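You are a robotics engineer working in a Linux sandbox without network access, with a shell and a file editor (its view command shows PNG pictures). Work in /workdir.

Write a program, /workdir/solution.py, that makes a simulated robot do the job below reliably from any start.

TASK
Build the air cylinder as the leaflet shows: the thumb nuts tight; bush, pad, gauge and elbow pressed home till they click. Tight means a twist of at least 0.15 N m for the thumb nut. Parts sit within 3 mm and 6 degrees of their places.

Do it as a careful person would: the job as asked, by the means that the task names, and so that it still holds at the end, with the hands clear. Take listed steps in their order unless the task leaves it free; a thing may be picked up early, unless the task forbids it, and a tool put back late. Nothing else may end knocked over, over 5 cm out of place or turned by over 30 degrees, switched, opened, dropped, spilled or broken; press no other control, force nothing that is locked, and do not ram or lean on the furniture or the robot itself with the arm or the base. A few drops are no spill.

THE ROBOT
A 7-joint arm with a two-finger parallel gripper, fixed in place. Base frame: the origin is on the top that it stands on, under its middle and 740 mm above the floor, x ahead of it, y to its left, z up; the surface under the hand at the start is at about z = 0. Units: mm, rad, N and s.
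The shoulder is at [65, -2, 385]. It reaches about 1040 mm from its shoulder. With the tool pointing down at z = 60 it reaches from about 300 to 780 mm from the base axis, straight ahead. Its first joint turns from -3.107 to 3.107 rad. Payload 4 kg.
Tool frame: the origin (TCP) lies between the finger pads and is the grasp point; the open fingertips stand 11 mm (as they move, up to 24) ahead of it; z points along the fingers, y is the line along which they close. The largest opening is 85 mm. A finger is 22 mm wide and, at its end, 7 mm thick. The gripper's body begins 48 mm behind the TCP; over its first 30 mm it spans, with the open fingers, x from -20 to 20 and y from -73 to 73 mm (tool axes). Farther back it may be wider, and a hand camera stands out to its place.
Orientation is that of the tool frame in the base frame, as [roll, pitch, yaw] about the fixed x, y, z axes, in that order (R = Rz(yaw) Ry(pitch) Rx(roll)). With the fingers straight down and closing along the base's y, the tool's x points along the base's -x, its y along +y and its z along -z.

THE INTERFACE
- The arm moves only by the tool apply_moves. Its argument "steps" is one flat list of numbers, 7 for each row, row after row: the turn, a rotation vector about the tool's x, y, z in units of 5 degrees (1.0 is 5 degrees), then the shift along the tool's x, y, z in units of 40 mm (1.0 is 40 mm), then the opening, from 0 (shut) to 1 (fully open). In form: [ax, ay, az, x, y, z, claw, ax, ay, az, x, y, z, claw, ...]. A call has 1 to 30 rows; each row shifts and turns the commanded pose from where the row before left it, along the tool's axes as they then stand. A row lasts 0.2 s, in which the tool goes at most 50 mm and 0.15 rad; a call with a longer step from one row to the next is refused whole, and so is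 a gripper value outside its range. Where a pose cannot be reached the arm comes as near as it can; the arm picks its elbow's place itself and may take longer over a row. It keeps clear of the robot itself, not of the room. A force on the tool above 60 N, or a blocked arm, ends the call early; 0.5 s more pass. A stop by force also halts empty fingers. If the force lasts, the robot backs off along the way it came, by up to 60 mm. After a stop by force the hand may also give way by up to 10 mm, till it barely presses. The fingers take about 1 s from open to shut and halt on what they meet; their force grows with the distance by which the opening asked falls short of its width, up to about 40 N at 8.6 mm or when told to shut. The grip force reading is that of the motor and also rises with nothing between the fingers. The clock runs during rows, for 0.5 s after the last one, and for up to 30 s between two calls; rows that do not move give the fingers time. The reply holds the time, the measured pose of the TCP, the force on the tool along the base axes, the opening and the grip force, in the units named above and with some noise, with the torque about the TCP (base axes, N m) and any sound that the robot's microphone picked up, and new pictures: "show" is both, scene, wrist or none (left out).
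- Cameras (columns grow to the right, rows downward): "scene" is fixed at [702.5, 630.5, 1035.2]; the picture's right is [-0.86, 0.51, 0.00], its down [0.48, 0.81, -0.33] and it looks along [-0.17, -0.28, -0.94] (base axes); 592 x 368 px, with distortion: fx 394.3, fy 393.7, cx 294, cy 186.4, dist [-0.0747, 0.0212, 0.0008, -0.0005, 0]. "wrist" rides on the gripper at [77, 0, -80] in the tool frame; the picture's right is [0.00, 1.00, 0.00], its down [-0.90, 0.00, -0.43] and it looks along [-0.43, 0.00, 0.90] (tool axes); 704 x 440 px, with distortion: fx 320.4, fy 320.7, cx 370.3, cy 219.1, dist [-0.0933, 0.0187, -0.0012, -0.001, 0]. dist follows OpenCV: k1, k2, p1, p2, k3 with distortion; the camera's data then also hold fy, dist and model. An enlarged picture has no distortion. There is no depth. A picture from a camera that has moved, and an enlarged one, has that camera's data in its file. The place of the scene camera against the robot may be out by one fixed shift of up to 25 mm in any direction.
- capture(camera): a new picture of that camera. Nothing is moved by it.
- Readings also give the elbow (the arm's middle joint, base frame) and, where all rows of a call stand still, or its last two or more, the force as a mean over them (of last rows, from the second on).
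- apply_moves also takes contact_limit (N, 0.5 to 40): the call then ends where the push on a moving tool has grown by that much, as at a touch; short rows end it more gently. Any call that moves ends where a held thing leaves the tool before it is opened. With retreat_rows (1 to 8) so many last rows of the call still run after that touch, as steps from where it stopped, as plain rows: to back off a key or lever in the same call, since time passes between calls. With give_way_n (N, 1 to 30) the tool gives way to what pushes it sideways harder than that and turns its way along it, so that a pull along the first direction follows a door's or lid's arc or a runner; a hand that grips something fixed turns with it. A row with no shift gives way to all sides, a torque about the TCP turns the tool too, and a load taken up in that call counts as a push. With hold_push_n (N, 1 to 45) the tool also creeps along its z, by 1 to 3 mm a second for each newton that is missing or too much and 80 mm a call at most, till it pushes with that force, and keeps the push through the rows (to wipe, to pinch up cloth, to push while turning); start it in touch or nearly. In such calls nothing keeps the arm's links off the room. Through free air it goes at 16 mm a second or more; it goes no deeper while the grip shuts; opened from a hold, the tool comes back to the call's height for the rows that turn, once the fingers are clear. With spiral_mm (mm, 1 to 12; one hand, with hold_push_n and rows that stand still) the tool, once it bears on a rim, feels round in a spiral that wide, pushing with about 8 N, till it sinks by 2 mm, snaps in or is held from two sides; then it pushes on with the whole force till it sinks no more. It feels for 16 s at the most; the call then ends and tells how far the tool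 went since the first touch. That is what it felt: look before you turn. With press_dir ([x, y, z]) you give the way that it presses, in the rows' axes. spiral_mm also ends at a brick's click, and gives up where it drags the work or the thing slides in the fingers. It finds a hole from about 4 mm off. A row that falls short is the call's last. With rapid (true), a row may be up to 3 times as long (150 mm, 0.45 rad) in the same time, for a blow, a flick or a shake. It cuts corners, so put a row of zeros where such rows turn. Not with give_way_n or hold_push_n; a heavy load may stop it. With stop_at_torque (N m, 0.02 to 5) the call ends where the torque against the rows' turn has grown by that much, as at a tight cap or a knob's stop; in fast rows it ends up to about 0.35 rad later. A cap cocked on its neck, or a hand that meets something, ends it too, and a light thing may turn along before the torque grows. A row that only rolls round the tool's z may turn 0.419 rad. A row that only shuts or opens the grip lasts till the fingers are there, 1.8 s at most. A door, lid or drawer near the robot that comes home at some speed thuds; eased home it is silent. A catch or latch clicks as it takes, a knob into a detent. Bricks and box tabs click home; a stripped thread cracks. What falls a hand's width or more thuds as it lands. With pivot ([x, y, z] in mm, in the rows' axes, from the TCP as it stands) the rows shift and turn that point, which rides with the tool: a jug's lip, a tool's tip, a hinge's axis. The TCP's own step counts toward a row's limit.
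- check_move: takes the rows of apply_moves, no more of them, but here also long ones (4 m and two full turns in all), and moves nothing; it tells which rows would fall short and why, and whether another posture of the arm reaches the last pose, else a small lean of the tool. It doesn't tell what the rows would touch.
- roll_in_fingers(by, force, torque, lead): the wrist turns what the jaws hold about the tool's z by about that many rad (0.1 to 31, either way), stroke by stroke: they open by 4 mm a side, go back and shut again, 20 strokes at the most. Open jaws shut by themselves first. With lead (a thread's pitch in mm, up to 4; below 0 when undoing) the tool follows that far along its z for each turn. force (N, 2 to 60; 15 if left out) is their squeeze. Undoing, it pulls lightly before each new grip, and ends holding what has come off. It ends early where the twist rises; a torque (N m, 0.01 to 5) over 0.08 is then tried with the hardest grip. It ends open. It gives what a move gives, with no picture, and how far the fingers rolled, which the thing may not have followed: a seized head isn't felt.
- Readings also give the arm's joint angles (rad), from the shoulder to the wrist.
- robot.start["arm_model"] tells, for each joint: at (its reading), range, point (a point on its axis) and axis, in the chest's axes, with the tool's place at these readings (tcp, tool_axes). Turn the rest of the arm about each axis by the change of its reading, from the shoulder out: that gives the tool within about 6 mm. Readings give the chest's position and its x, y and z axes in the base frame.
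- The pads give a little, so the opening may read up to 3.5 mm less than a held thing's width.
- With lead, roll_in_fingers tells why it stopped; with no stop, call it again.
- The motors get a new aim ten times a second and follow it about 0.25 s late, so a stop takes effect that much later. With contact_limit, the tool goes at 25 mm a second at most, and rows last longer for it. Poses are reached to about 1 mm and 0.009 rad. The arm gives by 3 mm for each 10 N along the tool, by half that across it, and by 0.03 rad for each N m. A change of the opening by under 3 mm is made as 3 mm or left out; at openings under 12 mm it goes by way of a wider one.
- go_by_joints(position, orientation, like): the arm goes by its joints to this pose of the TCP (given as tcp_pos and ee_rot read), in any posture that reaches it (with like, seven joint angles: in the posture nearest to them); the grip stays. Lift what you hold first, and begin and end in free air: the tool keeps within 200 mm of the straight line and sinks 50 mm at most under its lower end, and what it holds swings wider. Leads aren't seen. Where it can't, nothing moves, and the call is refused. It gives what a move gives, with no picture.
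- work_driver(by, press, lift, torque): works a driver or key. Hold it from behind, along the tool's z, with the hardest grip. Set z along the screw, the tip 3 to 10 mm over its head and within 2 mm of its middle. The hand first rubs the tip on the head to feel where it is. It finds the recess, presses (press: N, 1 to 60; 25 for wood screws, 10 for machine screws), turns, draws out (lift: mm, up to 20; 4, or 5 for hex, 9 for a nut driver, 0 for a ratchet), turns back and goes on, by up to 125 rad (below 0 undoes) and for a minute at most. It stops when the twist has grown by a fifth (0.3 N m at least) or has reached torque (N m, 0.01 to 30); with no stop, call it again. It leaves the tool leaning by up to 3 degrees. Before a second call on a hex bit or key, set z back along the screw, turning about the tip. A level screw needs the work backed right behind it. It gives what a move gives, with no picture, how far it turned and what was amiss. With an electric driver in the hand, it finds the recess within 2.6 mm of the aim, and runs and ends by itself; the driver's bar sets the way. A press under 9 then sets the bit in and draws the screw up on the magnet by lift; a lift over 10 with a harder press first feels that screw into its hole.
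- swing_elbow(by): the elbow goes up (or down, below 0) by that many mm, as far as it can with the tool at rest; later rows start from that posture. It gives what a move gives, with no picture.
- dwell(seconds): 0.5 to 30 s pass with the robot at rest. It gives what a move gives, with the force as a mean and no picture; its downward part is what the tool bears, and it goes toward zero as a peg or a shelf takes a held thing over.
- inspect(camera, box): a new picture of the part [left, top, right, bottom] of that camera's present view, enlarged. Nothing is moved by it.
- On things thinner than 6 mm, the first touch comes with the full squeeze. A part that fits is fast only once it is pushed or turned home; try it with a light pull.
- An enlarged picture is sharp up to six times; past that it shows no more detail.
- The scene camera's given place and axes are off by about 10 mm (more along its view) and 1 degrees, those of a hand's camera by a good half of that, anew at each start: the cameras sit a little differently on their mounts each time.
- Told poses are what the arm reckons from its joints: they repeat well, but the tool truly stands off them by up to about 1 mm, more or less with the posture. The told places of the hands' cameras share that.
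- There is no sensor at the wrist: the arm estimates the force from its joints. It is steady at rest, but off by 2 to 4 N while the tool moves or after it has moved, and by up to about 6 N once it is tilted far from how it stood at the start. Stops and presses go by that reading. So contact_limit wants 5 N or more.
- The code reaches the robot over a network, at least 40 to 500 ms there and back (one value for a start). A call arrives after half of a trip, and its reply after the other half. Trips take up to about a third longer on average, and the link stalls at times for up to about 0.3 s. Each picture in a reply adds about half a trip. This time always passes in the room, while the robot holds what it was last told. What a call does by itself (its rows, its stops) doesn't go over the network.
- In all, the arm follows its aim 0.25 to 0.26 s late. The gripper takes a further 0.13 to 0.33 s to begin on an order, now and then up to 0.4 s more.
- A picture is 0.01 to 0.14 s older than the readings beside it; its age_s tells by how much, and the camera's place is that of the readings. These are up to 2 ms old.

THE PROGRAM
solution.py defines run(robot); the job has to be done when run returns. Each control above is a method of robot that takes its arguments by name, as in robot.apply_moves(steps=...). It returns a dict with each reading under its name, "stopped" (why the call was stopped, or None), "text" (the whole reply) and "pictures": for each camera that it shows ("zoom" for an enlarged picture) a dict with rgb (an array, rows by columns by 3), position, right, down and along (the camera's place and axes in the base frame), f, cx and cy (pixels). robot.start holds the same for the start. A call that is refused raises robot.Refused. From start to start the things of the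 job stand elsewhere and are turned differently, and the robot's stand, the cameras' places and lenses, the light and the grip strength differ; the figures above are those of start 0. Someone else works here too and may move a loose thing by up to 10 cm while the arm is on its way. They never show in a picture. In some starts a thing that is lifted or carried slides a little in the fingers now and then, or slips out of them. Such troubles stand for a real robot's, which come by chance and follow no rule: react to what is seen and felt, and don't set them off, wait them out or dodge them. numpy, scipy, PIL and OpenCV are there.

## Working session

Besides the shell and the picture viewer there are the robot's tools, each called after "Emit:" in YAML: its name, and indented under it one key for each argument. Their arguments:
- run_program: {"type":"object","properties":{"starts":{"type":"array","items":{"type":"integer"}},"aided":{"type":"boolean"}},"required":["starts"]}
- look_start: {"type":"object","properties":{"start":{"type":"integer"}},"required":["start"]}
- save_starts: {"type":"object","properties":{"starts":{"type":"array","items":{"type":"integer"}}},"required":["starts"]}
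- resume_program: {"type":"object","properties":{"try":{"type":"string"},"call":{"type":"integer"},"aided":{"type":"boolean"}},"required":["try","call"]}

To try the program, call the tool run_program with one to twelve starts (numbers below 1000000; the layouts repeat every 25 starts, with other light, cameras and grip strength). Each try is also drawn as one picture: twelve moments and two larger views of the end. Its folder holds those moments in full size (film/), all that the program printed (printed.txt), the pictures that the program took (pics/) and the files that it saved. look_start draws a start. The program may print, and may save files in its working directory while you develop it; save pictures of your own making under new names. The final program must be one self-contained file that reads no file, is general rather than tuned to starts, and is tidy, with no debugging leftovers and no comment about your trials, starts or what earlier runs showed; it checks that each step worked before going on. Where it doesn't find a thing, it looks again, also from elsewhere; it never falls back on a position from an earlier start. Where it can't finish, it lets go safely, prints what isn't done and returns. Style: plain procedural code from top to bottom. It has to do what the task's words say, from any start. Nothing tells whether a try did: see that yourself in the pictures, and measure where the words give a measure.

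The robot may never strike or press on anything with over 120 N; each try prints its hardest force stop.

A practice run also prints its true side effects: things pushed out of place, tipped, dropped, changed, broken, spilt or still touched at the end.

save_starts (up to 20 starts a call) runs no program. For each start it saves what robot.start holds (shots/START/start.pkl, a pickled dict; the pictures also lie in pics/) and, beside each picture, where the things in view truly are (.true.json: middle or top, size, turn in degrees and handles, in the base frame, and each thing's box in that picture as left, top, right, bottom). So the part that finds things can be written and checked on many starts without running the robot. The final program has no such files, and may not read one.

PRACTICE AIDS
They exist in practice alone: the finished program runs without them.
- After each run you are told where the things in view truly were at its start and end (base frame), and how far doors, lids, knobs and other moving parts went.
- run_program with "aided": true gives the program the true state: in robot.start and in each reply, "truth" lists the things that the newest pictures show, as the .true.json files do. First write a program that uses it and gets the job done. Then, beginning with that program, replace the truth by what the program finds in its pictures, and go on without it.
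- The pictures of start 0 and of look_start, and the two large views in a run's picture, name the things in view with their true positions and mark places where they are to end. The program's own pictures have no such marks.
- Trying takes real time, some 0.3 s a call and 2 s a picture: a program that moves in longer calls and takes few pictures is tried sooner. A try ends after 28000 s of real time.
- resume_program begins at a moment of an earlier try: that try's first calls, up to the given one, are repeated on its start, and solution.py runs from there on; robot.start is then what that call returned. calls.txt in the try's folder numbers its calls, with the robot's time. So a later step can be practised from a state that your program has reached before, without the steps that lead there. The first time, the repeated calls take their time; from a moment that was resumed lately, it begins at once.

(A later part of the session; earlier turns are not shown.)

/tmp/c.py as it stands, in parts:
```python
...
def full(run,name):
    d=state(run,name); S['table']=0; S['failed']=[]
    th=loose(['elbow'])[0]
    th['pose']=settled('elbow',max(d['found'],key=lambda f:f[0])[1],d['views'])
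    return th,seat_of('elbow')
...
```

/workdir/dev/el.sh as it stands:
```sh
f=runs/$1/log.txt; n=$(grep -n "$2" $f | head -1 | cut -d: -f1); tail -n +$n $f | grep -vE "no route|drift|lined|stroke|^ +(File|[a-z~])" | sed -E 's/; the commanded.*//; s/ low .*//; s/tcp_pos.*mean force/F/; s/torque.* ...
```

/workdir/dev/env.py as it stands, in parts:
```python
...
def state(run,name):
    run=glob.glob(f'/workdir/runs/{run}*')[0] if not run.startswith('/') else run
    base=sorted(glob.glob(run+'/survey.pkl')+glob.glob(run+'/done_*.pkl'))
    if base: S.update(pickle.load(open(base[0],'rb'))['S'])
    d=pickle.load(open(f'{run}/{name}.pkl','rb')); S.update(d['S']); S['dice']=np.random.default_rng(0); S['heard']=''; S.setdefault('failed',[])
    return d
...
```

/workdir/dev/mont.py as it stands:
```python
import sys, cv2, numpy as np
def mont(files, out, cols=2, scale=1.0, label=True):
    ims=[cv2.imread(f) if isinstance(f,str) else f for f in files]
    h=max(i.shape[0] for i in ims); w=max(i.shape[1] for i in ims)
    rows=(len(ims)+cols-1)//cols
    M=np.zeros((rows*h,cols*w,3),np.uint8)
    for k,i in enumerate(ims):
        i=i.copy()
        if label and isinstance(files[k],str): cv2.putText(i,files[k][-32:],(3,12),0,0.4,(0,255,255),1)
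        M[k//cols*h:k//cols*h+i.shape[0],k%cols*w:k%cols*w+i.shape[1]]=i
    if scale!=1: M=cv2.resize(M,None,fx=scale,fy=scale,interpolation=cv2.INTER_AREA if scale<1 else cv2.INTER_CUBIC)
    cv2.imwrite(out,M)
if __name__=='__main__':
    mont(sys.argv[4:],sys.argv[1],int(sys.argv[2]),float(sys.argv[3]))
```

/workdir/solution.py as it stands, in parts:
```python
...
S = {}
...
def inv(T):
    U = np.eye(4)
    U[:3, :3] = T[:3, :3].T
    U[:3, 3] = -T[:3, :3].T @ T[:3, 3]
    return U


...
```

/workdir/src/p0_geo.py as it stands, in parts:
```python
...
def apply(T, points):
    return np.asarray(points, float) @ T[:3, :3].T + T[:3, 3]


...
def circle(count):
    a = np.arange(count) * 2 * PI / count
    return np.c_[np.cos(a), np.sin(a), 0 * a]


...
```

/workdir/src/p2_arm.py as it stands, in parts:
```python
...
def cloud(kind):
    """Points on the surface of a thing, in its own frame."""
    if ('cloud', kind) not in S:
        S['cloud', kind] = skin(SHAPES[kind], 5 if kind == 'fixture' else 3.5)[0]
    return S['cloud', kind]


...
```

Emit:
run_program:
  starts: [205,214,215,218,221,200,201,202,203,208]

```text
start 205: the program ran to its end; ended at 2469 s after 1117 calls; force stops 0; side effects: none; picture: runs/036_start205/film.png
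truly, at the start (base frame, mm): clear barrel middle [188.0, 376.0, 44.0], turned -22.0 degrees; piston middle [417.0, 135.0, 66.0], turned 33.0 degrees; stop tube middle [248.0, 417.0, 19.0], turned -7.0 degrees; bumper ring middle [450.0, 435.0, 5.0], turned -19.0 degrees; return spring middle [563.0, 131.0, 22.0], turned -15.0 degrees; front cap middle [668.0, 401.0, 26.0], turned 72.0 degrees; thumb nut middle [867.0, 190.0, 11.0], turned 51.0 degrees; thumb nut middle [466.0, 305.0, 19.0], turned 88.0 degrees; thumb nut middle [639.0, 297.0, 11.0], turned 87.0 degrees; thumb nut middle [822.0, 439.0, 11.0], turned -172.0 degrees; guide bush middle [177.0, 301.0, 13.0], turned 14.0 degrees; rod pad middle [692.0, 262.0, 19.0], turned 102.0 degrees; small gauge middle [548.0, 163.0, 17.0], turned 113.0 degrees; port elbow middle [510.0, 437.0, 19.0], turned 89.0 degrees
truly, at the end (base frame, mm): clear barrel middle [520.0, 277.0, 65.0], turned -98.0 degrees; piston middle [520.0, 278.0, 102.0], turned 52.0 degrees; front cap middle [520.0, 278.0, 111.0], turned 90.0 degrees; thumb nut middle [489.0, 308.0, 126.0], turned -2.0 degrees; thumb nut middle [551.0, 308.0, 126.0], turned 81.0 degrees; thumb nut middle [489.0, 246.0, 126.0], turned 54.0 degrees; thumb nut middle [551.0, 246.0, 126.0], turned 179.0 degrees; guide bush middle [520.0, 278.0, 125.0], turned -3.0 degrees; rod pad middle [520.0, 278.0, 168.0], turned 117.0 degrees; small gauge middle [444.0, 277.0, 37.0], turned -67.0 degrees; port elbow middle [596.0, 271.0, 39.0], turned -1.0 degrees; nut board middle [742.0, 287.0, 11.0], turned 0.0 degrees; air cylinder leaflet middle [492.0, 578.0, 133.0], turned -2.0 degrees; piston board middle [283.0, 324.0, 14.0], turned 8.0 degrees
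Trying again: the nut slipped out of the fingers.
The air cylinder is built.

start 214: the program ran to its end; ended at 2105 s after 1054 calls; force stops 0; side effects: none; picture: runs/036_start214/film.png
truly, at the start (base frame, mm): clear barrel middle [387.0, -59.0, 44.0], turned -127.0 degrees; piston middle [457.0, 173.0, 14.0], turned 19.0 degrees; stop tube middle [573.0, 21.0, 10.0], turned 76.0 degrees; bumper ring middle [518.0, -69.0, 10.0], turned -170.0 degrees; return spring middle [370.0, -233.0, 22.0], turned 138.0 degrees; front cap middle [747.0, -254.0, 26.0], turned 64.0 degrees; thumb nut middle [579.0, -322.0, 11.0], turned -16.0 degrees; thumb nut middle [691.0, -146.0, 11.0], turned 42.0 degrees; thumb nut middle [612.0, -28.0, 11.0], turned -80.0 degrees; thumb nut middle [621.0, -96.0, 11.0], turned 118.0 degrees; guide bush middle [490.0, -214.0, 13.0], turned 3.0 degrees; rod pad middle [418.0, -320.0, 10.0], turned 156.0 degrees; small gauge middle [848.0, -314.0, 17.0], turned 146.0 degrees; port elbow middle [654.0, -67.0, 9.0], turned -88.0 degrees
truly, at the end (base frame, mm): clear barrel middle [564.0, -171.0, 65.0], turned -159.0 degrees; piston middle [564.0, -171.0, 102.0], turned -75.0 degrees; front cap middle [564.0, -171.0, 111.0], turned 45.0 degrees; thumb nut middle [607.0, -172.0, 126.0], turned -40.0 degrees; thumb nut middle [520.0, -172.0, 126.0], turned -28.0 degrees; thumb nut middle [564.0, -216.0, 126.0], turned -125.0 degrees; thumb nut middle [564.0, -128.0, 126.0], turned -96.0 degrees; guide bush middle [564.0, -171.0, 125.0], turned 63.0 degrees; rod pad middle [564.0, -171.0, 168.0], turned -173.0 degrees; small gauge middle [510.0, -118.0, 37.0], turned 57.0 degrees; port elbow middle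 [614.0, -229.0, 39.0], turned -44.0 degrees; air cylinder leaflet middle [798.0, 44.0, 133.0], turned -45.0 degrees; nut board middle [714.0, -378.0, 11.0], turned -51.0 degrees; piston board middle [347.0, -32.0, 14.0], turned -35.0 degrees
Trying again: the nut did not run down.
Trying again: the elbow was not brought into its seat.
Trying again: the elbow was not brought into its seat.
The air cylinder is built.

start 215: the program ran to its end; ended at 2354 s after 1051 calls; force stops 0; side effects: none; picture: runs/036_start215/film.png
truly, at the start (base frame, mm): clear barrel middle [820.0, -40.0, 35.0], turned 69.0 degrees; piston middle [573.0, 42.0, 66.0], turned 19.0 degrees; stop tube middle [639.0, 0.0, 10.0], turned -2.0 degrees; bumper ring middle [462.0, 290.0, 5.0], turned -56.0 degrees; return spring middle [698.0, 104.0, 31.0], turned 156.0 degrees; front cap middle [446.0, 64.0, 17.0], turned -180.0 degrees; thumb nut middle [399.0, 272.0, 11.0], turned -179.0 degrees; thumb nut middle [604.0, 334.0, 11.0], turned 171.0 degrees; thumb nut middle [620.0, 264.0, 11.0], turned 86.0 degrees; thumb nut middle [424.0, 182.0, 11.0], turned 36.0 degrees; guide bush middle [690.0, 335.0, 13.0], turned 65.0 degrees; rod pad middle [388.0, 405.0, 10.0], turned -125.0 degrees; small gauge middle [526.0, 110.0, 17.0], turned -15.0 degrees; port elbow middle [215.0, -1.0, 17.0], turned 69.0 degrees; air cylinder leaflet middle [530.0, -133.0, 133.0], turned 180.0 degrees; nut board middle [305.0, 101.0, 11.0], turned 180.0 degrees
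truly, at the end (base frame, mm): clear barrel middle [530.0, 173.0, 65.0], turned -170.0 degrees; piston middle [531.0, 173.0, 102.0], turned 33.0 degrees; stop tube middle [531.0, 173.0, 60.0], turned -89.0 degrees; bumper ring middle [531.0, 174.0, 75.0], turned -73.0 degrees; return spring middle [531.0, 173.0, 72.0], turned 133.0 degrees; front cap middle [531.0, 173.0, 111.0], turned -180.0 degrees; thumb nut middle [499.0, 204.0, 126.0], turned 77.0 degrees; thumb nut middle [561.0, 142.0, 126.0], turned 115.0 degrees; thumb nut middle [499.0, 142.0, 126.0], turned 34.0 degrees; thumb nut middle [561.0, 204.0, 126.0], turned -127.0 degrees; guide bush middle [531.0, 173.0, 125.0], turned 35.0 degrees; rod pad middle [531.0, 173.0, 168.0], turned -155.0 degrees; small gauge middle [606.0, 173.0, 37.0], turned 93.0 degrees; port elbow middle [455.0, 178.0, 40.0], turned 169.0 degrees; nut board middle [305.0, 101.0, 11.0], turned 180.0 degrees; air cylinder leaflet middle [530.0, -133.0, 133.0], turned 180.0 degrees
Trying again: the ring slipped out of the fingers.
Stopped: the elbow would not go into its place.
Not done: elbow.

start 218: the program ran to its end; ended at 2561 s after 1236 calls; force stops 0; side effects: ac elbow on the floor; picture: runs/036_start218/film.png
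truly, at the start (base frame, mm): clear barrel middle [375.0, 391.0, 40.0], turned -82.0 degrees; piston middle [306.0, 81.0, 66.0], turned 172.0 degrees; stop tube middle [570.0, 410.0, 10.0], turned 0.0 degrees; bumper ring middle [499.0, 284.0, 10.0], turned 22.0 degrees; return spring middle [547.0, 46.0, 22.0], turned 113.0 degrees; front cap middle [665.0, 352.0, 17.0], turned -24.0 degrees; thumb nut middle [751.0, 48.0, 11.0], turned 123.0 degrees; thumb nut middle [538.0, 109.0, 11.0], turned -18.0 degrees; thumb nut middle [699.0, 68.0, 11.0], turned 79.0 degrees; thumb nut middle [566.0, 341.0, 11.0], turned 21.0 degrees; guide bush middle [479.0, 358.0, 13.0], turned 111.0 degrees; rod pad middle [773.0, 276.0, 19.0], turned -99.0 degrees; small gauge middle [833.0, 56.0, 17.0], turned -64.0 degrees; port elbow middle [866.0, 397.0, 9.0], turned 22.0 degrees; piston board middle [318.0, 250.0, 14.0], turned -1.0 degrees; air cylinder leaflet middle [552.0, 536.0, 133.0], turned 0.0 degrees
truly, at the end (base frame, mm): clear barrel middle [570.0, 227.0, 65.0], turned 113.0 degrees; piston middle [570.0, 227.0, 102.0], turned -169.0 degrees; stop tube middle [571.0, 228.0, 60.0], turned -177.0 degrees; return spring middle [571.0, 227.0, 72.0], turned 145.0 degrees; front cap middle [570.0, 227.0, 111.0], turned 0.0 degrees; thumb nut middle [539.0, 258.0, 126.0], turned 89.0 degrees; thumb nut middle [601.0, 258.0, 126.0], turned -46.0 degrees; thumb nut middle [601.0, 196.0, 126.0], turned 48.0 degrees; thumb nut middle [539.0, 196.0, 126.0], turned -49.0 degrees; guide bush middle [570.0, 227.0, 125.0], turned 99.0 degrees; rod pad middle [570.0, 227.0, 168.0], turned -96.0 degrees; small gauge middle [494.0, 227.0, 37.0], turned -90.0 degrees; solenoid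 coil middle [69.0, 329.0, 22.0], turned 0.0 degrees; solenoid coil middle [141.0, 329.0, 22.0], turned 0.0 degrees; solenoid coil middle [69.0, 267.0, 22.0], turned 0.0 degrees; solenoid coil middle [141.0, 267.0, 22.0], turned 0.0 degrees
Trying again: the nut slipped out of the fingers.
Stopped: no elbow was found within reach.
Not done: elbow.

start 221: the program ran to its end; ended at 2212 s after 1076 calls; force stops 0; side effects: none; picture: runs/036_start221/film.png
truly, at the start (base frame, mm): clear barrel middle [316.0, -204.0, 35.0], turned 104.0 degrees; piston middle [591.0, 3.0, 17.0], turned 150.0 degrees; stop tube middle [581.0, -234.0, 18.0], turned -36.0 degrees; bumper ring middle [352.0, -57.0, 14.0], turned 40.0 degrees; return spring middle [615.0, -17.0, 22.0], turned 81.0 degrees; front cap middle [442.0, -260.0, 17.0], turned -3.0 degrees; thumb nut middle [684.0, -87.0, 11.0], turned 76.0 degrees; thumb nut middle [667.0, -38.0, 11.0], turned 17.0 degrees; thumb nut middle [577.0, -412.0, 11.0], turned -1.0 degrees; thumb nut middle [941.0, -178.0, 11.0], turned -98.0 degrees; guide bush middle [373.0, 145.0, 13.0], turned 37.0 degrees; rod pad middle [760.0, -333.0, 19.0], turned -40.0 degrees; small gauge middle [718.0, -174.0, 17.0], turned 36.0 degrees; port elbow middle [625.0, -454.0, 18.0], turned 99.0 degrees; piston board middle [414.0, -8.0, 14.0], turned -45.0 degrees; air cylinder leaflet middle [789.0, 31.0, 133.0], turned -45.0 degrees
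truly, at the end (base frame, mm): clear barrel middle [564.0, -172.0, 65.0], turned 105.0 degrees; piston middle [565.0, -172.0, 102.0], turned 112.0 degrees; front cap middle [565.0, -172.0, 111.0], turned 45.0 degrees; thumb nut middle [520.0, -172.0, 126.0], turned 138.0 degrees; thumb nut middle [607.0, -172.0, 126.0], turned 81.0 degrees; thumb nut middle [564.0, -216.0, 126.0], turned -26.0 degrees; thumb nut middle [564.0, -128.0, 126.0], turned 143.0 degrees; guide bush middle [565.0, -172.0, 125.0], turned -38.0 degrees; rod pad middle [565.0, -172.0, 168.0], turned -4.0 degrees; small gauge middle [510.0, -118.0, 37.0], turned -159.0 degrees; port elbow middle [614.0, -229.0, 39.0], turned -44.0 degrees; nut board middle [728.0, -322.0, 11.0], turned -45.0 degrees; air cylinder leaflet middle [789.0, 31.0, 133.0], turned -45.0 degrees; piston board middle [414.0, -8.0, 14.0], turned -45.0 degrees
Trying again: there is no way to put the part down.
Trying again: the spring slipped out of the fingers.
Trying again: the cap slipped out of the fingers.
Trying again: the nut slipped out of the fingers.
The air cylinder is built.

start 200: the program ran to its end; ended at 2302 s after 1084 calls; force stops 0; side effects: none; picture: runs/036_start200/film.png
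truly, at the start (base frame, mm): clear barrel middle [521.0, 133.0, 35.0], turned -90.0 degrees; piston middle [798.0, 55.0, 66.0], turned -43.0 degrees; stop tube middle [876.0, 296.0, 10.0], turned 59.0 degrees; bumper ring middle [557.0, 364.0, 5.0], turned 72.0 degrees; return spring middle [696.0, 105.0, 31.0], turned -17.0 degrees; front cap middle [450.0, 405.0, 17.0], turned -122.0 degrees; thumb nut middle [532.0, 498.0, 11.0], turned -58.0 degrees; thumb nut middle [584.0, 414.0, 11.0], turned 93.0 degrees; thumb nut middle [382.0, 203.0, 20.0], turned -153.0 degrees; thumb nut middle [447.0, 147.0, 11.0], turned -96.0 degrees; guide bush middle [454.0, 207.0, 13.0], turned 7.0 degrees; rod pad middle [272.0, 97.0, 10.0], turned 77.0 degrees; small gauge middle [243.0, 315.0, 26.0], turned -80.0 degrees; port elbow middle [367.0, 111.0, 9.0], turned -49.0 degrees; air cylinder leaflet middle [524.0, -42.0, 133.0], turned -180.0 degrees
truly, at the end (base frame, mm): clear barrel middle [530.0, 273.0, 65.0], turned -135.0 degrees; piston middle [530.0, 273.0, 102.0], turned -9.0 degrees; return spring middle [531.0, 274.0, 72.0], turned -19.0 degrees; front cap middle [530.0, 272.0, 111.0], turned 180.0 degrees; thumb nut middle [561.0, 242.0, 126.0], turned -133.0 degrees; thumb nut middle [561.0, 304.0, 126.0], turned 27.0 degrees; thumb nut middle [499.0, 304.0, 126.0], turned -124.0 degrees; thumb nut middle [499.0, 242.0, 126.0], turned -108.0 degrees; guide bush middle [530.0, 272.0, 125.0], turned 81.0 degrees; rod pad middle [530.0, 273.0, 168.0], turned 51.0 degrees; small gauge middle [606.0, 273.0, 37.0], turned -141.0 degrees; port elbow middle [454.0, 278.0, 39.0], turned 177.0 degrees; nut board middle [308.0, 263.0, 11.0], turned 180.0 degrees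; air cylinder leaflet middle [524.0, -42.0, 133.0], turned -180.0 degrees; piston board middle [733.0, 222.0, 14.0], turned 172.0 degrees
Trying again: the elbow was not brought into its seat.
The air cylinder is built.

start 201: the program ran to its end; ended at 2296 s after 980 calls; force stops 0; side effects: none; picture: runs/036_start201/film.png
truly, at the start (base frame, mm): clear barrel middle [399.0, 201.0, 39.0], turned 48.0 degrees; piston middle [353.0, 388.0, 66.0], turned 167.0 degrees; stop tube middle [0.0, 441.0, 10.0], turned 167.0 degrees; bumper ring middle [291.0, 392.0, 5.0], turned 119.0 degrees; return spring middle [222.0, 97.0, 22.0], turned -86.0 degrees; front cap middle [742.0, 283.0, 17.0], turned 76.0 degrees; thumb nut middle [644.0, 83.0, 11.0], turned -16.0 degrees; thumb nut middle [410.0, 386.0, 11.0], turned 82.0 degrees; thumb nut middle [362.0, 56.0, 11.0], turned 21.0 degrees; thumb nut middle [626.0, 484.0, 11.0], turned -156.0 degrees; guide bush middle [280.0, 183.0, 13.0], turned 14.0 degrees; rod pad middle [543.0, 137.0, 10.0], turned 178.0 degrees; small gauge middle [565.0, 275.0, 26.0], turned 89.0 degrees; port elbow middle [491.0, 105.0, 19.0], turned -27.0 degrees; nut board middle [584.0, 304.0, 11.0], turned -3.0 degrees; air cylinder leaflet middle [373.0, 594.0, 133.0], turned 0.0 degrees
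truly, at the end (base frame, mm): clear barrel middle [370.0, 277.0, 65.0], turned 79.0 degrees; piston middle [371.0, 277.0, 102.0], turned 153.0 degrees; front cap middle [371.0, 277.0, 111.0], turned 0.0 degrees; thumb nut middle [401.0, 308.0, 126.0], turned -16.0 degrees; thumb nut middle [401.0, 246.0, 126.0], turned 156.0 degrees; thumb nut middle [339.0, 308.0, 126.0], turned -77.0 degrees; thumb nut middle [339.0, 246.0, 126.0], turned -79.0 degrees; guide bush middle [371.0, 277.0, 125.0], turned 44.0 degrees; rod pad middle [371.0, 277.0, 168.0], turned -153.0 degrees; port elbow middle [446.0, 271.0, 39.0], turned 0.0 degrees; nut board middle [584.0, 304.0, 11.0], turned -3.0 degrees; air cylinder leaflet middle [373.0, 594.0, 133.0], turned 0.0 degrees; piston board middle [148.0, 287.0, 14.0], turned 0.0 degrees
Trying again: the nut slipped out of the fingers.
The air cylinder is built.

start 202: the program ran to its end; ended at 1736 s after 812 calls; force stops 0; side effects: none; picture: runs/036_start202/film.png
truly, at the start (base frame, mm): clear barrel middle [503.0, 32.0, 35.0], turned -96.0 degrees; piston middle [635.0, 248.0, 66.0], turned -49.0 degrees; stop tube middle [536.0, 270.0, 10.0], turned 8.0 degrees; bumper ring middle [464.0, 100.0, 5.0], turned -31.0 degrees; return spring middle [859.0, 243.0, 31.0], turned 125.0 degrees; front cap middle [210.0, -8.0, 18.0], turned -5.0 degrees; thumb nut middle [475.0, 209.0, 19.0], turned -41.0 degrees; thumb nut middle [372.0, 153.0, 20.0], turned -51.0 degrees; thumb nut middle [575.0, 318.0, 11.0], turned 101.0 degrees; thumb nut middle [604.0, 73.0, 11.0], turned -9.0 degrees; guide bush middle [867.0, 57.0, 13.0], turned 131.0 degrees; rod pad middle [235.0, 356.0, 10.0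], turned -79.0 degrees; small gauge middle [465.0, 286.0, 17.0], turned 143.0 degrees; port elbow middle [308.0, 300.0, 9.0], turned 45.0 degrees; nut board middle [295.0, 132.0, 11.0], turned -162.0 degrees
truly, at the end (base frame, mm): front cap middle [531.0, 172.0, 111.0], turned 0.0 degrees; thumb nut middle [561.0, 204.0, 126.0], turned 172.0 degrees; thumb nut middle [561.0, 142.0, 126.0], turned -112.0 degrees; thumb nut middle [499.0, 204.0, 126.0], turned 46.0 degrees; thumb nut middle [499.0, 142.0, 126.0], turned -30.0 degrees; guide bush middle [531.0, 173.0, 125.0], turned 131.0 degrees; rod pad middle [531.0, 173.0, 168.0], turned -127.0 degrees; small gauge middle [606.0, 173.0, 37.0], turned 98.0 degrees; port elbow middle [454.0, 178.0, 39.0], turned 176.0 degrees; nut board middle [295.0, 132.0, 11.0], turned -162.0 degrees; air cylinder leaflet middle [547.0, -131.0, 133.0], turned 179.0 degrees; piston board middle [778.0, 244.0, 14.0], turned -177.0 degrees
Trying again: the nut slipped out of the fingers.
The air cylinder is built.

start 203: the program ran to its end; ended at 2268 s after 1187 calls; force stops 0; side effects: none; picture: runs/036_start203/film.png
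truly, at the start (base frame, mm): clear barrel middle [322.0, -164.0, 44.0], turned 158.0 degrees; piston middle [503.0, 21.0, 66.0], turned -49.0 degrees; stop tube middle [686.0, -106.0, 10.0], turned -84.0 degrees; bumper ring middle [462.0, 193.0, 5.0], turned 177.0 degrees; return spring middle [672.0, -173.0, 22.0], turned 20.0 degrees; front cap middle [631.0, -364.0, 28.0], turned -37.0 degrees; thumb nut middle [473.0, -182.0, 11.0], turned -59.0 degrees; thumb nut middle [445.0, -289.0, 11.0], turned 126.0 degrees; thumb nut middle [585.0, -435.0, 11.0], turned -103.0 degrees; thumb nut middle [688.0, -296.0, 20.0], turned -164.0 degrees; guide bush middle [465.0, 5.0, 13.0], turned 84.0 degrees; rod pad middle [591.0, -513.0, 10.0], turned 68.0 degrees; small gauge middle [857.0, -358.0, 17.0], turned 142.0 degrees; port elbow middle [841.0, -226.0, 19.0], turned 131.0 degrees; air cylinder leaflet middle [753.0, 81.0, 133.0], turned -46.0 degrees; piston board middle [327.0, -75.0, 14.0], turned -59.0 degrees
truly, at the end (base frame, mm): clear barrel middle [564.0, -172.0, 65.0], turned 144.0 degrees; piston middle [565.0, -172.0, 102.0], turned -64.0 degrees; front cap middle [564.0, -172.0, 111.0], turned -45.0 degrees; thumb nut middle [520.0, -172.0, 126.0], turned -151.0 degrees; thumb nut middle [607.0, -172.0, 126.0], turned 111.0 degrees; thumb nut middle [564.0, -128.0, 126.0], turned -146.0 degrees; thumb nut middle [564.0, -216.0, 126.0], turned 151.0 degrees; guide bush middle [564.0, -172.0, 125.0], turned 43.0 degrees; rod pad middle [565.0, -172.0, 168.0], turned 98.0 degrees; small gauge middle [510.0, -118.0, 37.0], turned 81.0 degrees; port elbow middle [614.0, -229.0, 39.0], turned -44.0 degrees; nut board middle [727.0, -321.0,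 11.0], turned -45.0 degrees; air cylinder leaflet middle [753.0, 81.0, 133.0], turned -46.0 degrees; piston board middle [327.0, -75.0, 14.0], turned -59.0 degrees
The air cylinder is built.

start 208: the program ran to its end; ended at 2043 s after 985 calls; force stops 0; side effects: ac elbow on the floor; picture: runs/036_start208/film.png
truly, at the start (base frame, mm): clear barrel middle [491.0, -213.0, 39.0], turned 97.0 degrees; piston middle [621.0, -58.0, 66.0], turned 145.0 degrees; stop tube middle [484.0, 111.0, 10.0], turned -59.0 degrees; bumper ring middle [348.0, -142.0, 14.0], turned 128.0 degrees; return spring middle [421.0, -12.0, 31.0], turned -89.0 degrees; front cap middle [460.0, -381.0, 17.0], turned 55.0 degrees; thumb nut middle [939.0, -227.0, 11.0], turned 177.0 degrees; thumb nut middle [562.0, -401.0, 11.0], turned 90.0 degrees; thumb nut middle [664.0, -556.0, 11.0], turned 21.0 degrees; thumb nut middle [690.0, -74.0, 11.0], turned 143.0 degrees; guide bush middle [378.0, 77.0, 22.0], turned -86.0 degrees; rod pad middle [761.0, -127.0, 10.0], turned -67.0 degrees; small gauge middle [674.0, -173.0, 17.0], turned 115.0 degrees; port elbow middle [576.0, -294.0, 9.0], turned 116.0 degrees; solenoid coil middle [332.0, 204.0, 22.0], turned -45.0 degrees; solenoid coil middle [289.0, 160.0, 22.0], turned -45.0 degrees
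truly, at the end (base frame, mm): clear barrel middle [563.0, -172.0, 65.0], turned 52.0 degrees; piston middle [564.0, -173.0, 102.0], turned 160.0 degrees; stop tube middle [564.0, -173.0, 60.0], turned -114.0 degrees; bumper ring middle [564.0, -173.0, 75.0], turned 88.0 degrees; return spring middle [564.0, -174.0, 72.0], turned -120.0 degrees; front cap middle [564.0, -172.0, 111.0], turned 45.0 degrees; thumb nut middle [564.0, -216.0, 126.0], turned 32.0 degrees; thumb nut middle [607.0, -172.0, 126.0], turned 113.0 degrees; thumb nut middle [564.0, -128.0, 126.0], turned 173.0 degrees; thumb nut middle [520.0, -172.0, 126.0], turned -168.0 degrees; guide bush middle [564.0, -172.0, 125.0], turned -147.0 degrees; rod pad middle [564.0, -173.0, 168.0], turned -96.0 degrees; small gauge middle [510.0, -118.0, 37.0], turned -157.0 degrees; solenoid coil middle [238.0, 211.0, 22.0], turned -45.0 degrees; solenoid coil middle [281.0, 255.0, 22.0], turned -45.0 degrees; green coil cap middle [184.0, 177.0, 16.0], turned -45.0 degrees
Trying again: the nut slipped out of the fingers.
Trying again: the nut slipped out of the fingers.
Trying again: the elbow slipped out of the fingers.
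Stopped: no elbow was found within reach.
Not done: elbow.
```

```bash
cd /workdir; sort -k3 -n /tmp/mem.log | tail -1; for k in 208 218; do echo == $k; sh dev/el.sh 036_start$k "locate elbow" 70 150; done
```

```text
Mem:            3984        2396        1327          13         518        1588
== 208
[857 1752s] locate elbow 48.50 [1.58, 1.58, 0.68, 0.67]
[857 1752s] at 1.58 [ 573.1 -313.5 10.4] tilt 94.24
[857 1752s] plan bench 2.67 27.20 [4, 4] 161.74
[859 1767s] pick elbow agree 0.80 merit 0.71 shift [ 0.4 -0.1 -0.1] open 41.20
[862 1772s] gripped 27.40 of 27.20 off [ 0.4 -0.3 0.3] 26.90
[866 1781s] load elbow 0.69 0.72 shift [-0. -0.3 0.8] turn [ 0.3 -0.2 0. ] w 27.40
[876 1794s] locate elbow 48.50 [1.58, 1.57, 0.93]
[876 1794s] at 1.58 [ 387.2 -409.3 10.5] tilt 94.52
[876 1794s] plan port 6.41 27.20 [65, 30] -70.15
[878 1799s] pick elbow agree 0.83 merit 0.70 shift [ 0. -0. -0.3] open 41.20
[881 1804s] gripped 27.40 of 27.20 off [-0. 0.6 0.7] 27.10
[883 1806s] < apply_moves stopped in row 4: the held thing left the tool
[884 1810s] TROUBLE the elbow slipped out of the fingers
[889 1822s] locate elbow 48.50 [-0.37]
[894 1829s] locate elbow 170 [-0.38]
[926 1890s] stock elbow 0.82 [214.8 63.3 27.5] 177.26
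[930 1904s] locate elbow 48.50 [0.84, 0.75, 0.71, 0.71]
[934 1915s] locate elbow 48.50 [0.79, 0.77, 0.75, 0.71]
[938 1925s] locate elbow 170 [0.78, 0.73, 0.72, 0.7]
[976 2017s] stock elbow 0.83 [227.1 210.5 20.8] 28.44
[981 2032s] locate elbow 48.50 [0.52, 0.24]
[985 2043s] locate elbow 170 [0.81, 0.74, 0.65, 0.63]
[985 2043s] Traceback (most recent call last):
LookupError: no elbow was found within reach

[985 2043s] end real 3080.18 cpu 118.09
== 218
[1111 2262s] locate elbow 48.50 [1.52, 1.52, 1.47, 1.02]
[1111 2262s] at 1.52 [846.1 401.2 10.3] tilt 94.54
[1111 2262s] plan open None None [] 28.76
[1116 2286s] drag from [ 1. 0.9 -1.5] [ 0.2 -0.1 6.4] [-13.9 42.8 0. ]
[1117 2290s] dragged [-13.7 43. -7.4] [ 0.2 -0.2 -0.1]
[1123 2303s] locate elbow 48.50 [1.52, 0.94, 0.93, 0.64]
[1123 2303s] at 1.53 [840.5 402.7 9.5] tilt 94.89
[1127 2312s] locate elbow 48.50 [1.61, 1.61, 1.0]
[1127 2312s] at 1.63 [840.3 402.8 9.4] tilt 94.54
[1127 2312s] plan open None None [] 32.44
[1133 2331s] drag from [ 1.2 1. -1.9] [-0.3 -1.6 6.7] [-90. 0. 0.]
[1134 2338s] dragged [-87.2 0.6 -2.5] [ 2.8 -0.2 6.3]
[1139 2347s] locate elbow 48.50 [1.53, 1.18, 0.83, 0.81]
[1139 2347s] at 1.53 [752.3 407.7 6.4] tilt 89.91
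[1139 2347s] plan bench 3.31 37 [30, 4] -115.76
[1141 2352s] pick elbow agree 0.80 merit 0.62 shift [-0.3 0.4 0.2] open 51
[1144 2358s] gripped 36.70 of 37 off [-0.5 -0.6 0.6] 28.80
[1149 2370s] load elbow 0.80 0.82 shift [-0.2 -0.6 0.2] turn [ 0.3 -0.1 -0.2] w 36.70
[1160 2385s] locate elbow 48.50 [-0.14]
[1164 2394s] locate elbow 170 [-0.18]
[1236 2561s] Traceback (most recent call last):
LookupError: no elbow was found within reach

[1236 2561s] end real 3784.94 cpu 121.71
```

```bash
cd /workdir && sed -n '1144,1162p' runs/036_start218/calls.txt | cut -c1-260; grep -n "^\[11[4-6]" runs/036_start218/log.txt | cut -c1-250; ls runs/036_start218 runs/036_start218/pics | tail -60 | tr '\n' ' '; for k in 215 214 200; do echo == $k; sh dev/el.sh 036_start$k "locate elbow" 90 130; done
```

```text
1144 2357.9 s apply_moves
1145 2359.2 s apply_moves
1146 2360.9 s apply_moves
1147 2367.6 s apply_moves
1148 2369.5 s apply_moves
1149 2369.7 s inspect
1150 2371.1 s apply_moves
1151 2372.2 s apply_moves
1152 2373.2 s apply_moves
1153 2374.7 s apply_moves
1154 2376.0 s apply_moves
1155 2377.3 s apply_moves
1156 2378.4 s apply_moves
1157 2381.3 s apply_moves
1158 2381.5 s inspect
1159 2385.1 s apply_moves
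1160 2385.2 s inspect
1161 2389.3 s apply_moves
1162 2389.5 s inspect
63:[115 268s] load piston 0.47 0.46 shift [ 0.5 -0.5 -0.6] turn [ 0.2 -0.6 -0. ] w 11.90
402:[1141 2352s] pick elbow agree 0.80 merit 0.62 shift [-0.3  0.4  0.2] open 51.00
403:[1144 2358s] gripped 36.70 of 37.00 off [-0.5 -0.6  0.6] 28.80
404:[1149 2370s] load elbow 0.80 0.82 shift [-0.2 -0.6  0.2] turn [ 0.3 -0.1 -0.2] w 36.70
405:[1160 2385s] locate elbow 48.50 [-0.14]
406:[1164 2394s] locate elbow 170 [-0.18]
259_zoom.json 259_zoom.png 269_zoom.json 269_zoom.png 271_zoom.json 271_zoom.png 273_zoom.json 273_zoom.png 275_zoom.json 275_zoom.png 277_zoom.json 277_zoom.png 287_zoom.json 287_zoom.png 317_zoom.json 317_zoom.png 319_zoom.json 319_zoom.png 322_zoom.json 322_zoom.png 324_zoom.json 324_zoom.png 326_zoom.json 326_zoom.png 335_zoom.json 335_zoom.png 337_zoom.json 337_zoom.png 339_zoom.json 339_zoom.png 348_zoom.json 348_zoom.png 379_zoom.json 379_zoom.png 381_zoom.json 381_zoom.png 384_zoom.json 384_zoom.png 388_zoom.json 388_zoom.png 391_zoom.json 391_zoom.png 401_zoom.json 401_zoom.png 429_zoom.json 429_zoom.png 431_zoom.json 431_zoom.png 433_zoom.json 433_zoom.png 435_zoom.json 435_zoom.png 439_zoom.json 439_zoom.png 449_zoom.json 449_zoom.png 480_zoom.json 480_zoom.png 482_zoom.json 482_zoom.png == 215
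[880 1862s] locate elbow 48.50 [1.5, 1.5, 0.76, 0.66]
[880 1862s] at 1.50 [196.1 0.1 17.1] tilt 89.89
[880 1862s] plan bench 3.33 37 [30, 30] -108.94
[882 1883s] < go_by_joints None q [ 0.5 0.4 -0.1 1.4 0. 1.3 -0. ] F [-1.3 -0.9 2.2] | 
[882 1883s] no way to [225.7 26.8 89.9]
[886 1896s] locate elbow 48.50 [1.52, 1.51, 0.61, 0.58]
[886 1896s] at 1.52 [196.1 0.2 17.1] tilt 89.75
[886 1896s] plan bench 4.97 37 [30, 30] -106.95
[888 1906s] < go_by_joints None q [ 0.5 0.4 -0.1 1.4 0. 1.3 -0. ] F [-1.5 -0.7 2. ] | 
[888 1906s] no way to [221.3 15.3 68.4]
[892 1919s] locate elbow 48.50 [1.47, 1.46, 1.16]
[892 1919s] at 1.47 [196. 0.3 17. ] tilt 89.78
[892 1919s] plan bench 8.32 37 [30, 30] -107.44
[894 1929s] < go_by_joints None q [ 0.5 0.4 -0.1 1.4 0. 1.3 -0. ] F [-1. 0.8 2.7] | 
[894 1929s] no way to [225.5 27.1 89.9]
[898 1941s] locate elbow 48.50 [1.51, 1.51, 0.86]
[898 1941s] at 1.51 [196. 0.3 17.1] tilt 89.84
[898 1941s] plan bench 9.97 37 [30, 30] -108.36
[900 1951s] < go_by_joints None q [ 0.5 0.4 -0.1 1.4 0. 1.3 -0. ] F [-1.2 -0.7 2.4] | 
[900 1951s] no way to [221.2 15.3 68.3]
[904 1964s] locate elbow 48.50 [1.52, 1.52, 1.19, 0.96]
[904 1964s] at 1.52 [196.1 0.2 17.2] tilt 90.15
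[904 1964s] plan bench 13.33 37 [30, 30] -112.96
[906 1974s] < go_by_joints None q [ 0.5 0.4 -0. 1.4 0. 1.3 -0. ] F [-0.9 1.2 2.5] | 
[906 1974s] no way to [226.1 26.8 90. ]
[910 1987s] locate elbow 48.50 [1.49, 1.49, 0.89, 0.8]
[910 1987s] at 1.50 [196.1 0.2 17.3] tilt 89.84
[910 1987s] plan bench 14.64 37 [30, 30] -108.25
[912 1997s] < go_by_joints None q [ 0.5 0.4 -0.1 1.4 0. 1.3 -0. ] F [-0.8 -0.3 1.8] | 
[912 1997s] no way to [221.7 16.1 67.6]
[916 2010s] locate elbow 48.50 [1.47, 1.27, 0.78, 0.64]
[916 2010s] at 1.47 [196. 0.1 17.1] tilt 89.59
[916 2010s] plan open None None [] -104.52
[922 2026s] drag from [-0.4 -0.3 -0.6] [ 0.6 -1. 5.7] [ -0. -45. 0.]
[923 2030s] dragged [ -0.2 -45.6 -1.8] [ 0.4 -0.8 1.4]
[928 2042s] locate elbow 48.50 [1.52, 1.16, 0.93, 0.87]
[928 2042s] at 1.52 [197.3 3.5 17.1] tilt 90.10
[932 2050s] locate elbow 48.50 [1.52, 1.52, 0.81]
[932 2050s] at 1.52 [197.4 3.6 16.9] tilt 89.90
[932 2050s] plan open None None [] -111.33
[938 2066s] drag from [ 0.1 -1. -0.3] [ 0.4 -1.9 5.8] [ -0. -45. 0.]
[939 2070s] dragged [ -0.5 -45.4 -1.6] [ 0. -0.1 1.8]
[944 2082s] locate elbow 48.50 [1.51, 1.14, 0.95, 0.7]
[944 2082s] at 1.52 [197.3 6. 17.3] tilt 89.98
[948 2090s] locate elbow 48.50 [1.5, 1.5, 1.2, 0.91]
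[948 2090s] at 1.50 [197.6 5.9 16.9] tilt 90.28
[948 2090s] plan open None None [] -118.69
[954 2107s] drag from [-0.1 -0.2 -0.2] [ 1.6 -0.9 7.7] [ -0. -45. 0.]
[955 2111s] dragged [ -0.4 -44.3 -1.7] [ 0.9 -1.3 1.9]
[961 2125s] locate elbow 48.50 [1.58, 1.16, 1.09, 0.91]
[961 2125s] at 1.59 [197.4 6.9 16.8] tilt 89.83
[965 2133s] locate elbow 48.50 [1.5, 1.5, 0.88]
[965 2133s] at 1.50 [197.4 6.8 16.7] tilt 90.13
[965 2133s] plan open None None [] -116.33
[969 2147s] drag from [-0. -0.3 0. ] [ 0.9 -0.1 7.5] [ -0. -45. 0.]
[970 2151s] dragged [ -0.3 -44.9 -1.3] [ 0.4 -0.7 -0.1]
[975 2163s] locate elbow 48.50 [1.52, 1.11, 1.09, 0.95]
[975 2163s] at 1.52 [197.4 7.7 17.4] tilt 90.20
[979 2171s] locate elbow 48.50 [1.44, 1.43, 0.86, 0.81]
[979 2171s] at 1.44 [197.8 7.6 17.1] tilt 90.36
[979 2171s] plan open None None [] -119.91
[985 2188s] drag from [-0.5 -0.6 -0.3] [ 0. -0.5 7.9] [ -0. -45. 0.]
[986 2192s] dragged [ -0.3 -45.1 -2.5] [ 0.4 -0.2 2. ]
[992 2205s] locate elbow 48.50 [1.54, 1.51, 1.18, 0.9]
[992 2205s] at 1.54 [197.4 8.8 16.8] tilt 89.73
[996 2214s] locate elbow 48.50 [1.51, 1.51, 0.89, 0.85]
[996 2214s] at 1.51 [197.7 8.8 16.9] tilt 89.93
[996 2214s] plan open None None [] -113.24
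[1000 2229s] drag from [ 0.3 -0.8 -0.2] [ 1.4 -2.1 7.6] [ -0. -45. 0.]
[1001 2233s] dragged [ 0.5 -44.7 -2.4] [-0.2 -1.2 1.6]
[1006 2245s] locate elbow 48.50 [1.47, 0.97, 0.94, 0.9]
[1006 2245s] at 1.47 [201.1 12.1 19.7] tilt 93.60
[1010 2253s] locate elbow 48.50 [1.34, 1.33, 0.96, 0.92]
[1010 2253s] at 1.34 [201.2 12.2 18.4] tilt 92.63
[1010 2253s] plan bench 6.89 10 [39, 40] -151.49
[1012 2262s] pick elbow agree 0.73 merit 0.55 shift [ 0. -0.2 0.2] open 24
[1015 2266s] gripped 10 of 10 off [ 0.6 -0.3 -0.1] 36.40
[1020 2278s] load elbow 0.77 0.76 shift [ 0.8 0.3 -2.6] turn [-0.1 -2.7 0.9] w 10
[1031 2295s] locate elbow 48.50 [1.49, 1.48, 1.09, 0.98]
[1031 2295s] at 1.49 [381.2 381.3 10.7] tilt 93.98
[1031 2295s] plan port 6.72 27.20 [34, 60] -149.78
[1033 2302s] pick elbow agree 0.88 merit 0.47 shift [ 0.5 0.2 -0. ] open 41.20
[1036 2308s] gripped 27.40 of 27.20 off [-0.4 0.7 -0.5] 36.60
[1043 2326s] load elbow 0.84 0.85 shift [-0.1 -0.5 1. ] turn [ 0.2 0.9 -0.3] w 27.40
[1047 2332s] lowered to 29.59 of 20 off [0.3 0. ] F [-1.8 -1.3 3.5]
[1048 2350s] spiral to 21.38 off [0.2 0.3] F: [-1.8, -1.81, 7.72] the tool went since the first touch: [0.3, 1.7, -0.6]
[1051 2354s] Traceback (most recent call last):
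LookupError: the elbow would not go into its place

[1051 2354s] end real 3335.33 cpu 187.32
== 214
[919 1844s] locate elbow 48.50 [1.53, 1.53, 0.86, 0.67]
[919 1844s] at 1.53 [664.6 -49.8 10.9] tilt 93.94
[919 1844s] plan bench 1.58 37 [4, 4] -37.84
[921 1857s] pick elbow agree 0.78 merit 0.73 shift [ 0. -0.1 -0.2] open 51
[924 1862s] gripped 36.80 of 37 off [ 0.2 -0.6 0.2] 32.40
[929 1874s] load elbow 0.87 0.82 shift [0.3 0.4 0.7] turn [ 0.2 -5.5 -0.1] w 36.80
[939 1887s] locate elbow 48.50 [1.64, 1.64, 0.97, 0.7]
[939 1887s] at 1.64 [ 413.4 -381. 10.5] tilt 94.06
[939 1887s] plan port 6.39 27.20 [64, 30] -67.56
[941 1894s] pick elbow agree 0.85 merit 0.65 shift [-0.2 0.5 -0.3] open 41.20
[944 1898s] gripped 27.30 of 27.20 off [0.5 0.4 0.2] 34.40
[949 1913s] < go_by_joints None q [-0.6 0.4 -0.1 1.4 0. 1.3 -0. ] F [-0.8 -0.3 -1.8] | 
[950 1914s] TROUBLE the elbow was not brought into its seat
[952 1920s] load elbow 0.81 0.81 shift [-1.1 0.2 1.2] turn [0.1 1.1 0.1] w 27.30
[964 1940s] locate elbow 48.50 [1.65, 1.64, 1.03, 0.98]
[964 1940s] at 1.65 [ 412.8 -380.3 10.5] tilt 94.12
[964 1940s] plan port 11.39 27.20 [64, 30] -64.56
[966 1946s] pick elbow agree 0.86 merit 0.66 shift [-0.3 0.4 -0.2] open 41.20
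[969 1950s] gripped 27.30 of 27.20 off [-0.4 0.4 -0.8] 33.70
[973 1962s] < go_by_joints None q [-0.5 0.4 -0. 1.4 0. 1.3 -0. ] F [-1.5 -1. -2.6] | 
[974 1963s] TROUBLE the elbow was not brought into its seat
[976 1969s] load elbow 0.81 0.80 shift [-1.4 0.2 1. ] turn [-0.3 0.5 0.4] w 27.30
[988 1990s] locate elbow 48.50 [1.61, 1.61]
[988 1990s] at 1.61 [ 411.8 -380.7 10.7] tilt 94.10
[988 1990s] plan port 16.43 27.20 [64, 30] -66.54
[990 1995s] pick elbow agree 0.88 merit 0.61 shift [-0.7 0.4 -0.3] open 41.20
[993 2000s] gripped 27.30 of 27.20 off [ 0.1 -0.7 0. ] 33.80
[1000 2015s] load elbow 0.81 0.83 shift [-0.5 0.2 1. ] turn [-0.4 0.5 0.4] w 27.30
[1004 2020s] lowered to 20.96 of 20 off [ 0.1 -0. ] F [-3.5 0. 3.6]
[1011 2031s] locate elbow 48.50 [1.66]
[1011 2031s] at 1.66 [ 618.4 -225.6 22. ] tilt 0.12
[1011 2031s] plan front None None [] -33.69
[1017 2046s] swivelled 4 None [ 0.1 -0.8 -0.4] [-2.5 1.2 0.5]
[1023 2055s] locate elbow 48.50 [1.62]
[1023 2055s] at 1.62 [ 617.3 -225.5 21.7] tilt 0.39
[1023 2055s] plan seat 2.21 27.20 [15, 15] 4.30
[1025 2060s] pick elbow agree 0.87 merit 0.60 shift [ 0.1 0.1 -0.2] open 41.20
[1028 2065s] gripped 26.90 of 27.20 off [ 0.3 -0.2 0.2] 33.90
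[1035 2071s] load elbow 0.78 0.77 shift [-0.4 0.3 1. ] turn [-0.3 0.9 0.1] w 26.90
[1038 2076s] lowered to 28.89 of 20 off [ 0.5 -0.3] F [-1.7 -0.4 -0.8]
[1039 2081s] < apply_moves stopped in row 3: it sank and bears again, or is held from two sides
[1039 2081s] spiral to 18.98 off [-1. -0.3] F: [-3.46, 0.34, 7.38] the tool went since the first touch: [-2.0, 0.1, -9.9] heard: s
[1047 2093s] touch [0.3 0.3 1.2] [-1.7 -1.9 1.3] room 3.51 slant 0
[1048 2096s] pressed [0.8 0.1 1.1] F: [-15.23, 4.05, 36.65] 
[1054 2104s] check elbow 2 1.66 [-0.2 -0.2 0.4] [-0.2 0.3 0.4]
[1054 2104s] end real 3031.24 cpu 117.87
== 200
[1006 2120s] locate elbow 48.50 [1.35, 1.35, 0.95, 0.75]
[1006 2120s] at 1.35 [365.1 128.9 11.5] tilt 94.13
[1006 2120s] plan bench 2.28 18.60 [11, 11] 130.86
[1008 2136s] pick elbow agree 0.78 merit 0.66 shift [ 0.2 -0.1 -0.4] open 32.60
[1011 2142s] gripped 16.70 of 18.60 off [0.1 0.2 0.5] 32.60
[1015 2149s] load elbow 0.80 0.80 shift [0.2 0.1 0.3] turn [0.3 0.1 0.5] w 16.70
[1026 2165s] locate elbow 48.50 [1.58, 1.58, 1.13, 0.93]
[1026 2165s] at 1.58 [287.2 492.2 12.2] tilt 94.33
[1026 2165s] plan seat 5.25 27.20 [34, 60] 27.04
[1028 2171s] pick elbow agree 0.75 merit 0.66 shift [-0.4 0.8 -0.4] open 41.20
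[1031 2176s] gripped 27.30 of 27.20 off [-0. -0.1 0.4] 33
[1035 2189s] < go_by_joints None q [ 0.7 0.4 -0. 1.4 0. 1.3 -0. ] F [-0.9 1.7 1.3] | 
[1035 2189s] TROUBLE the elbow was not brought into its seat
[1037 2197s] load elbow 0.58 0.60 shift [ 4.4 -0.5 -3.5] turn [-0.1 2.1 0.1] w 27.30
[1048 2214s] locate elbow 48.50 [1.51, 0.37]
[1048 2214s] at 1.51 [292.9 489.8 11.6] tilt 93.98
[1048 2214s] plan seat 5.52 27.20 [49, 45] 29.60
[1050 2222s] pick elbow agree 0.83 merit 0.63 shift [-0.4 0.1 -0.1] open 41.20
[1053 2227s] gripped 27.30 of 27.20 off [-0.5 -0.2 -0.7] 33
[1061 2244s] load elbow 0.82 0.82 shift [-0.7 -0.5 0.5] turn [ 0. 1.3 -0. ] w 27.30
[1065 2250s] lowered to 29.91 of 20 off [ 0.3 -0.8] F [0.8 3.3 0. ]
[1066 2258s] < apply_moves stopped in row 3: it sank and bears again, or is held from two sides
[1066 2258s] spiral to 20.69 off [4.3 0.3] F: [-0.14, 2.83, 6.35] the tool went since the first touch: [3.1, 0.5, -9.4] stopped in
[1074 2275s] check elbow 2 1.58 [-0.5 0. -1.3] [-0.1 -0.1 -3.3]
[1077 2285s] touch [ 1.5 0.1 -0.4] [-0.1 1.4 1.3] room 10.15 slant -0.15
[1078 2289s] pressed [ 1.8 0.7 -1.8] F: [-7.6, -5.93, 36.81] heard: snap
[1084 2301s] check elbow 2 1.50 [-1.1 0.1 0.4] [ 0.5 1.1 -3.7]
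[1084 2301s] end real 3318.73 cpu 101.73
```

View /workdir/runs/036_start218/film.png

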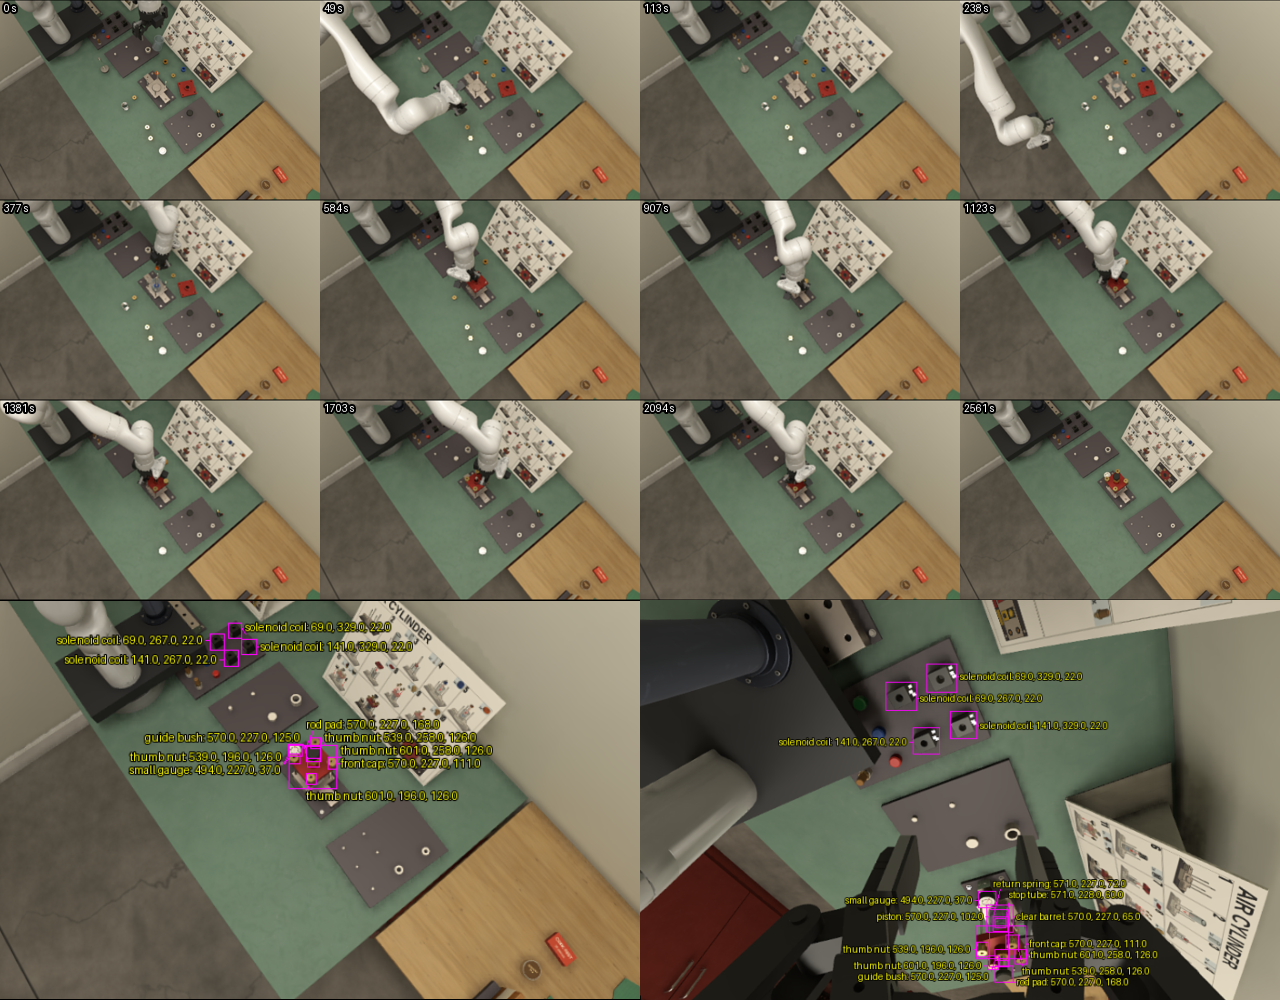

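```bash
cd /workdir && cat > /tmp/b.py <<'EOF'
exec(open('/workdir/dev/env.py').read())
ims=[]
for run,name,pts in (('036_start218','locate1160',[]),('036_start208','locate889',[(387,-409)]),('036_start200','locate1026',[]),('036_start215','locate880',[])):
    d=state(run,name)
    im=np.full((520,560,3),255,np.uint8)
    def px(P): P=np.atleast_2d(P); return np.c_[(P[:,0]+100)/2.2,260-(P[:,1]-S['fixture'][1,3])/2.2].astype(int)
    for P,c in ((S['bare'],(120,220,120)),(S['clutter'],(160,160,160)),(S['room'],(0,0,0))):
        for u in px(P): cv2.circle(im,tuple(map(int,u)),1,c,-1)
    for t in S['things']:
        for u in px(apply(t['pose'],cloud(t['kind']))): cv2.circle(im,tuple(map(int,u)),0,(0,0,255) if not t['fitted'] else (255,0,0),-1)
        if not t['fitted']: print(run,t['kind'],t['pose'][:3,3],apply(inv(S['fixture']),t['pose'][:3,3]))
    ims.append(im)
cv2.imwrite('/tmp/b.png',np.vstack([np.hstack(ims[:2]),np.hstack(ims[2:])]))
EOF
python3 /tmp/b.py
```

```text
036_start218 elbow [ 515.69 -135.31    9.73] [ -53.8  -362.25   10.14]
036_start208 elbow [ 360.31 -416.05    0.  ] [  27.89 -316.34    0.03]
036_start200 elbow [286.27 492.59  10.49] [ 243.64 -220.76    9.71]
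036_start215 elbow [196.47  -0.69  15.84] [334.87 172.58  16.04]
```

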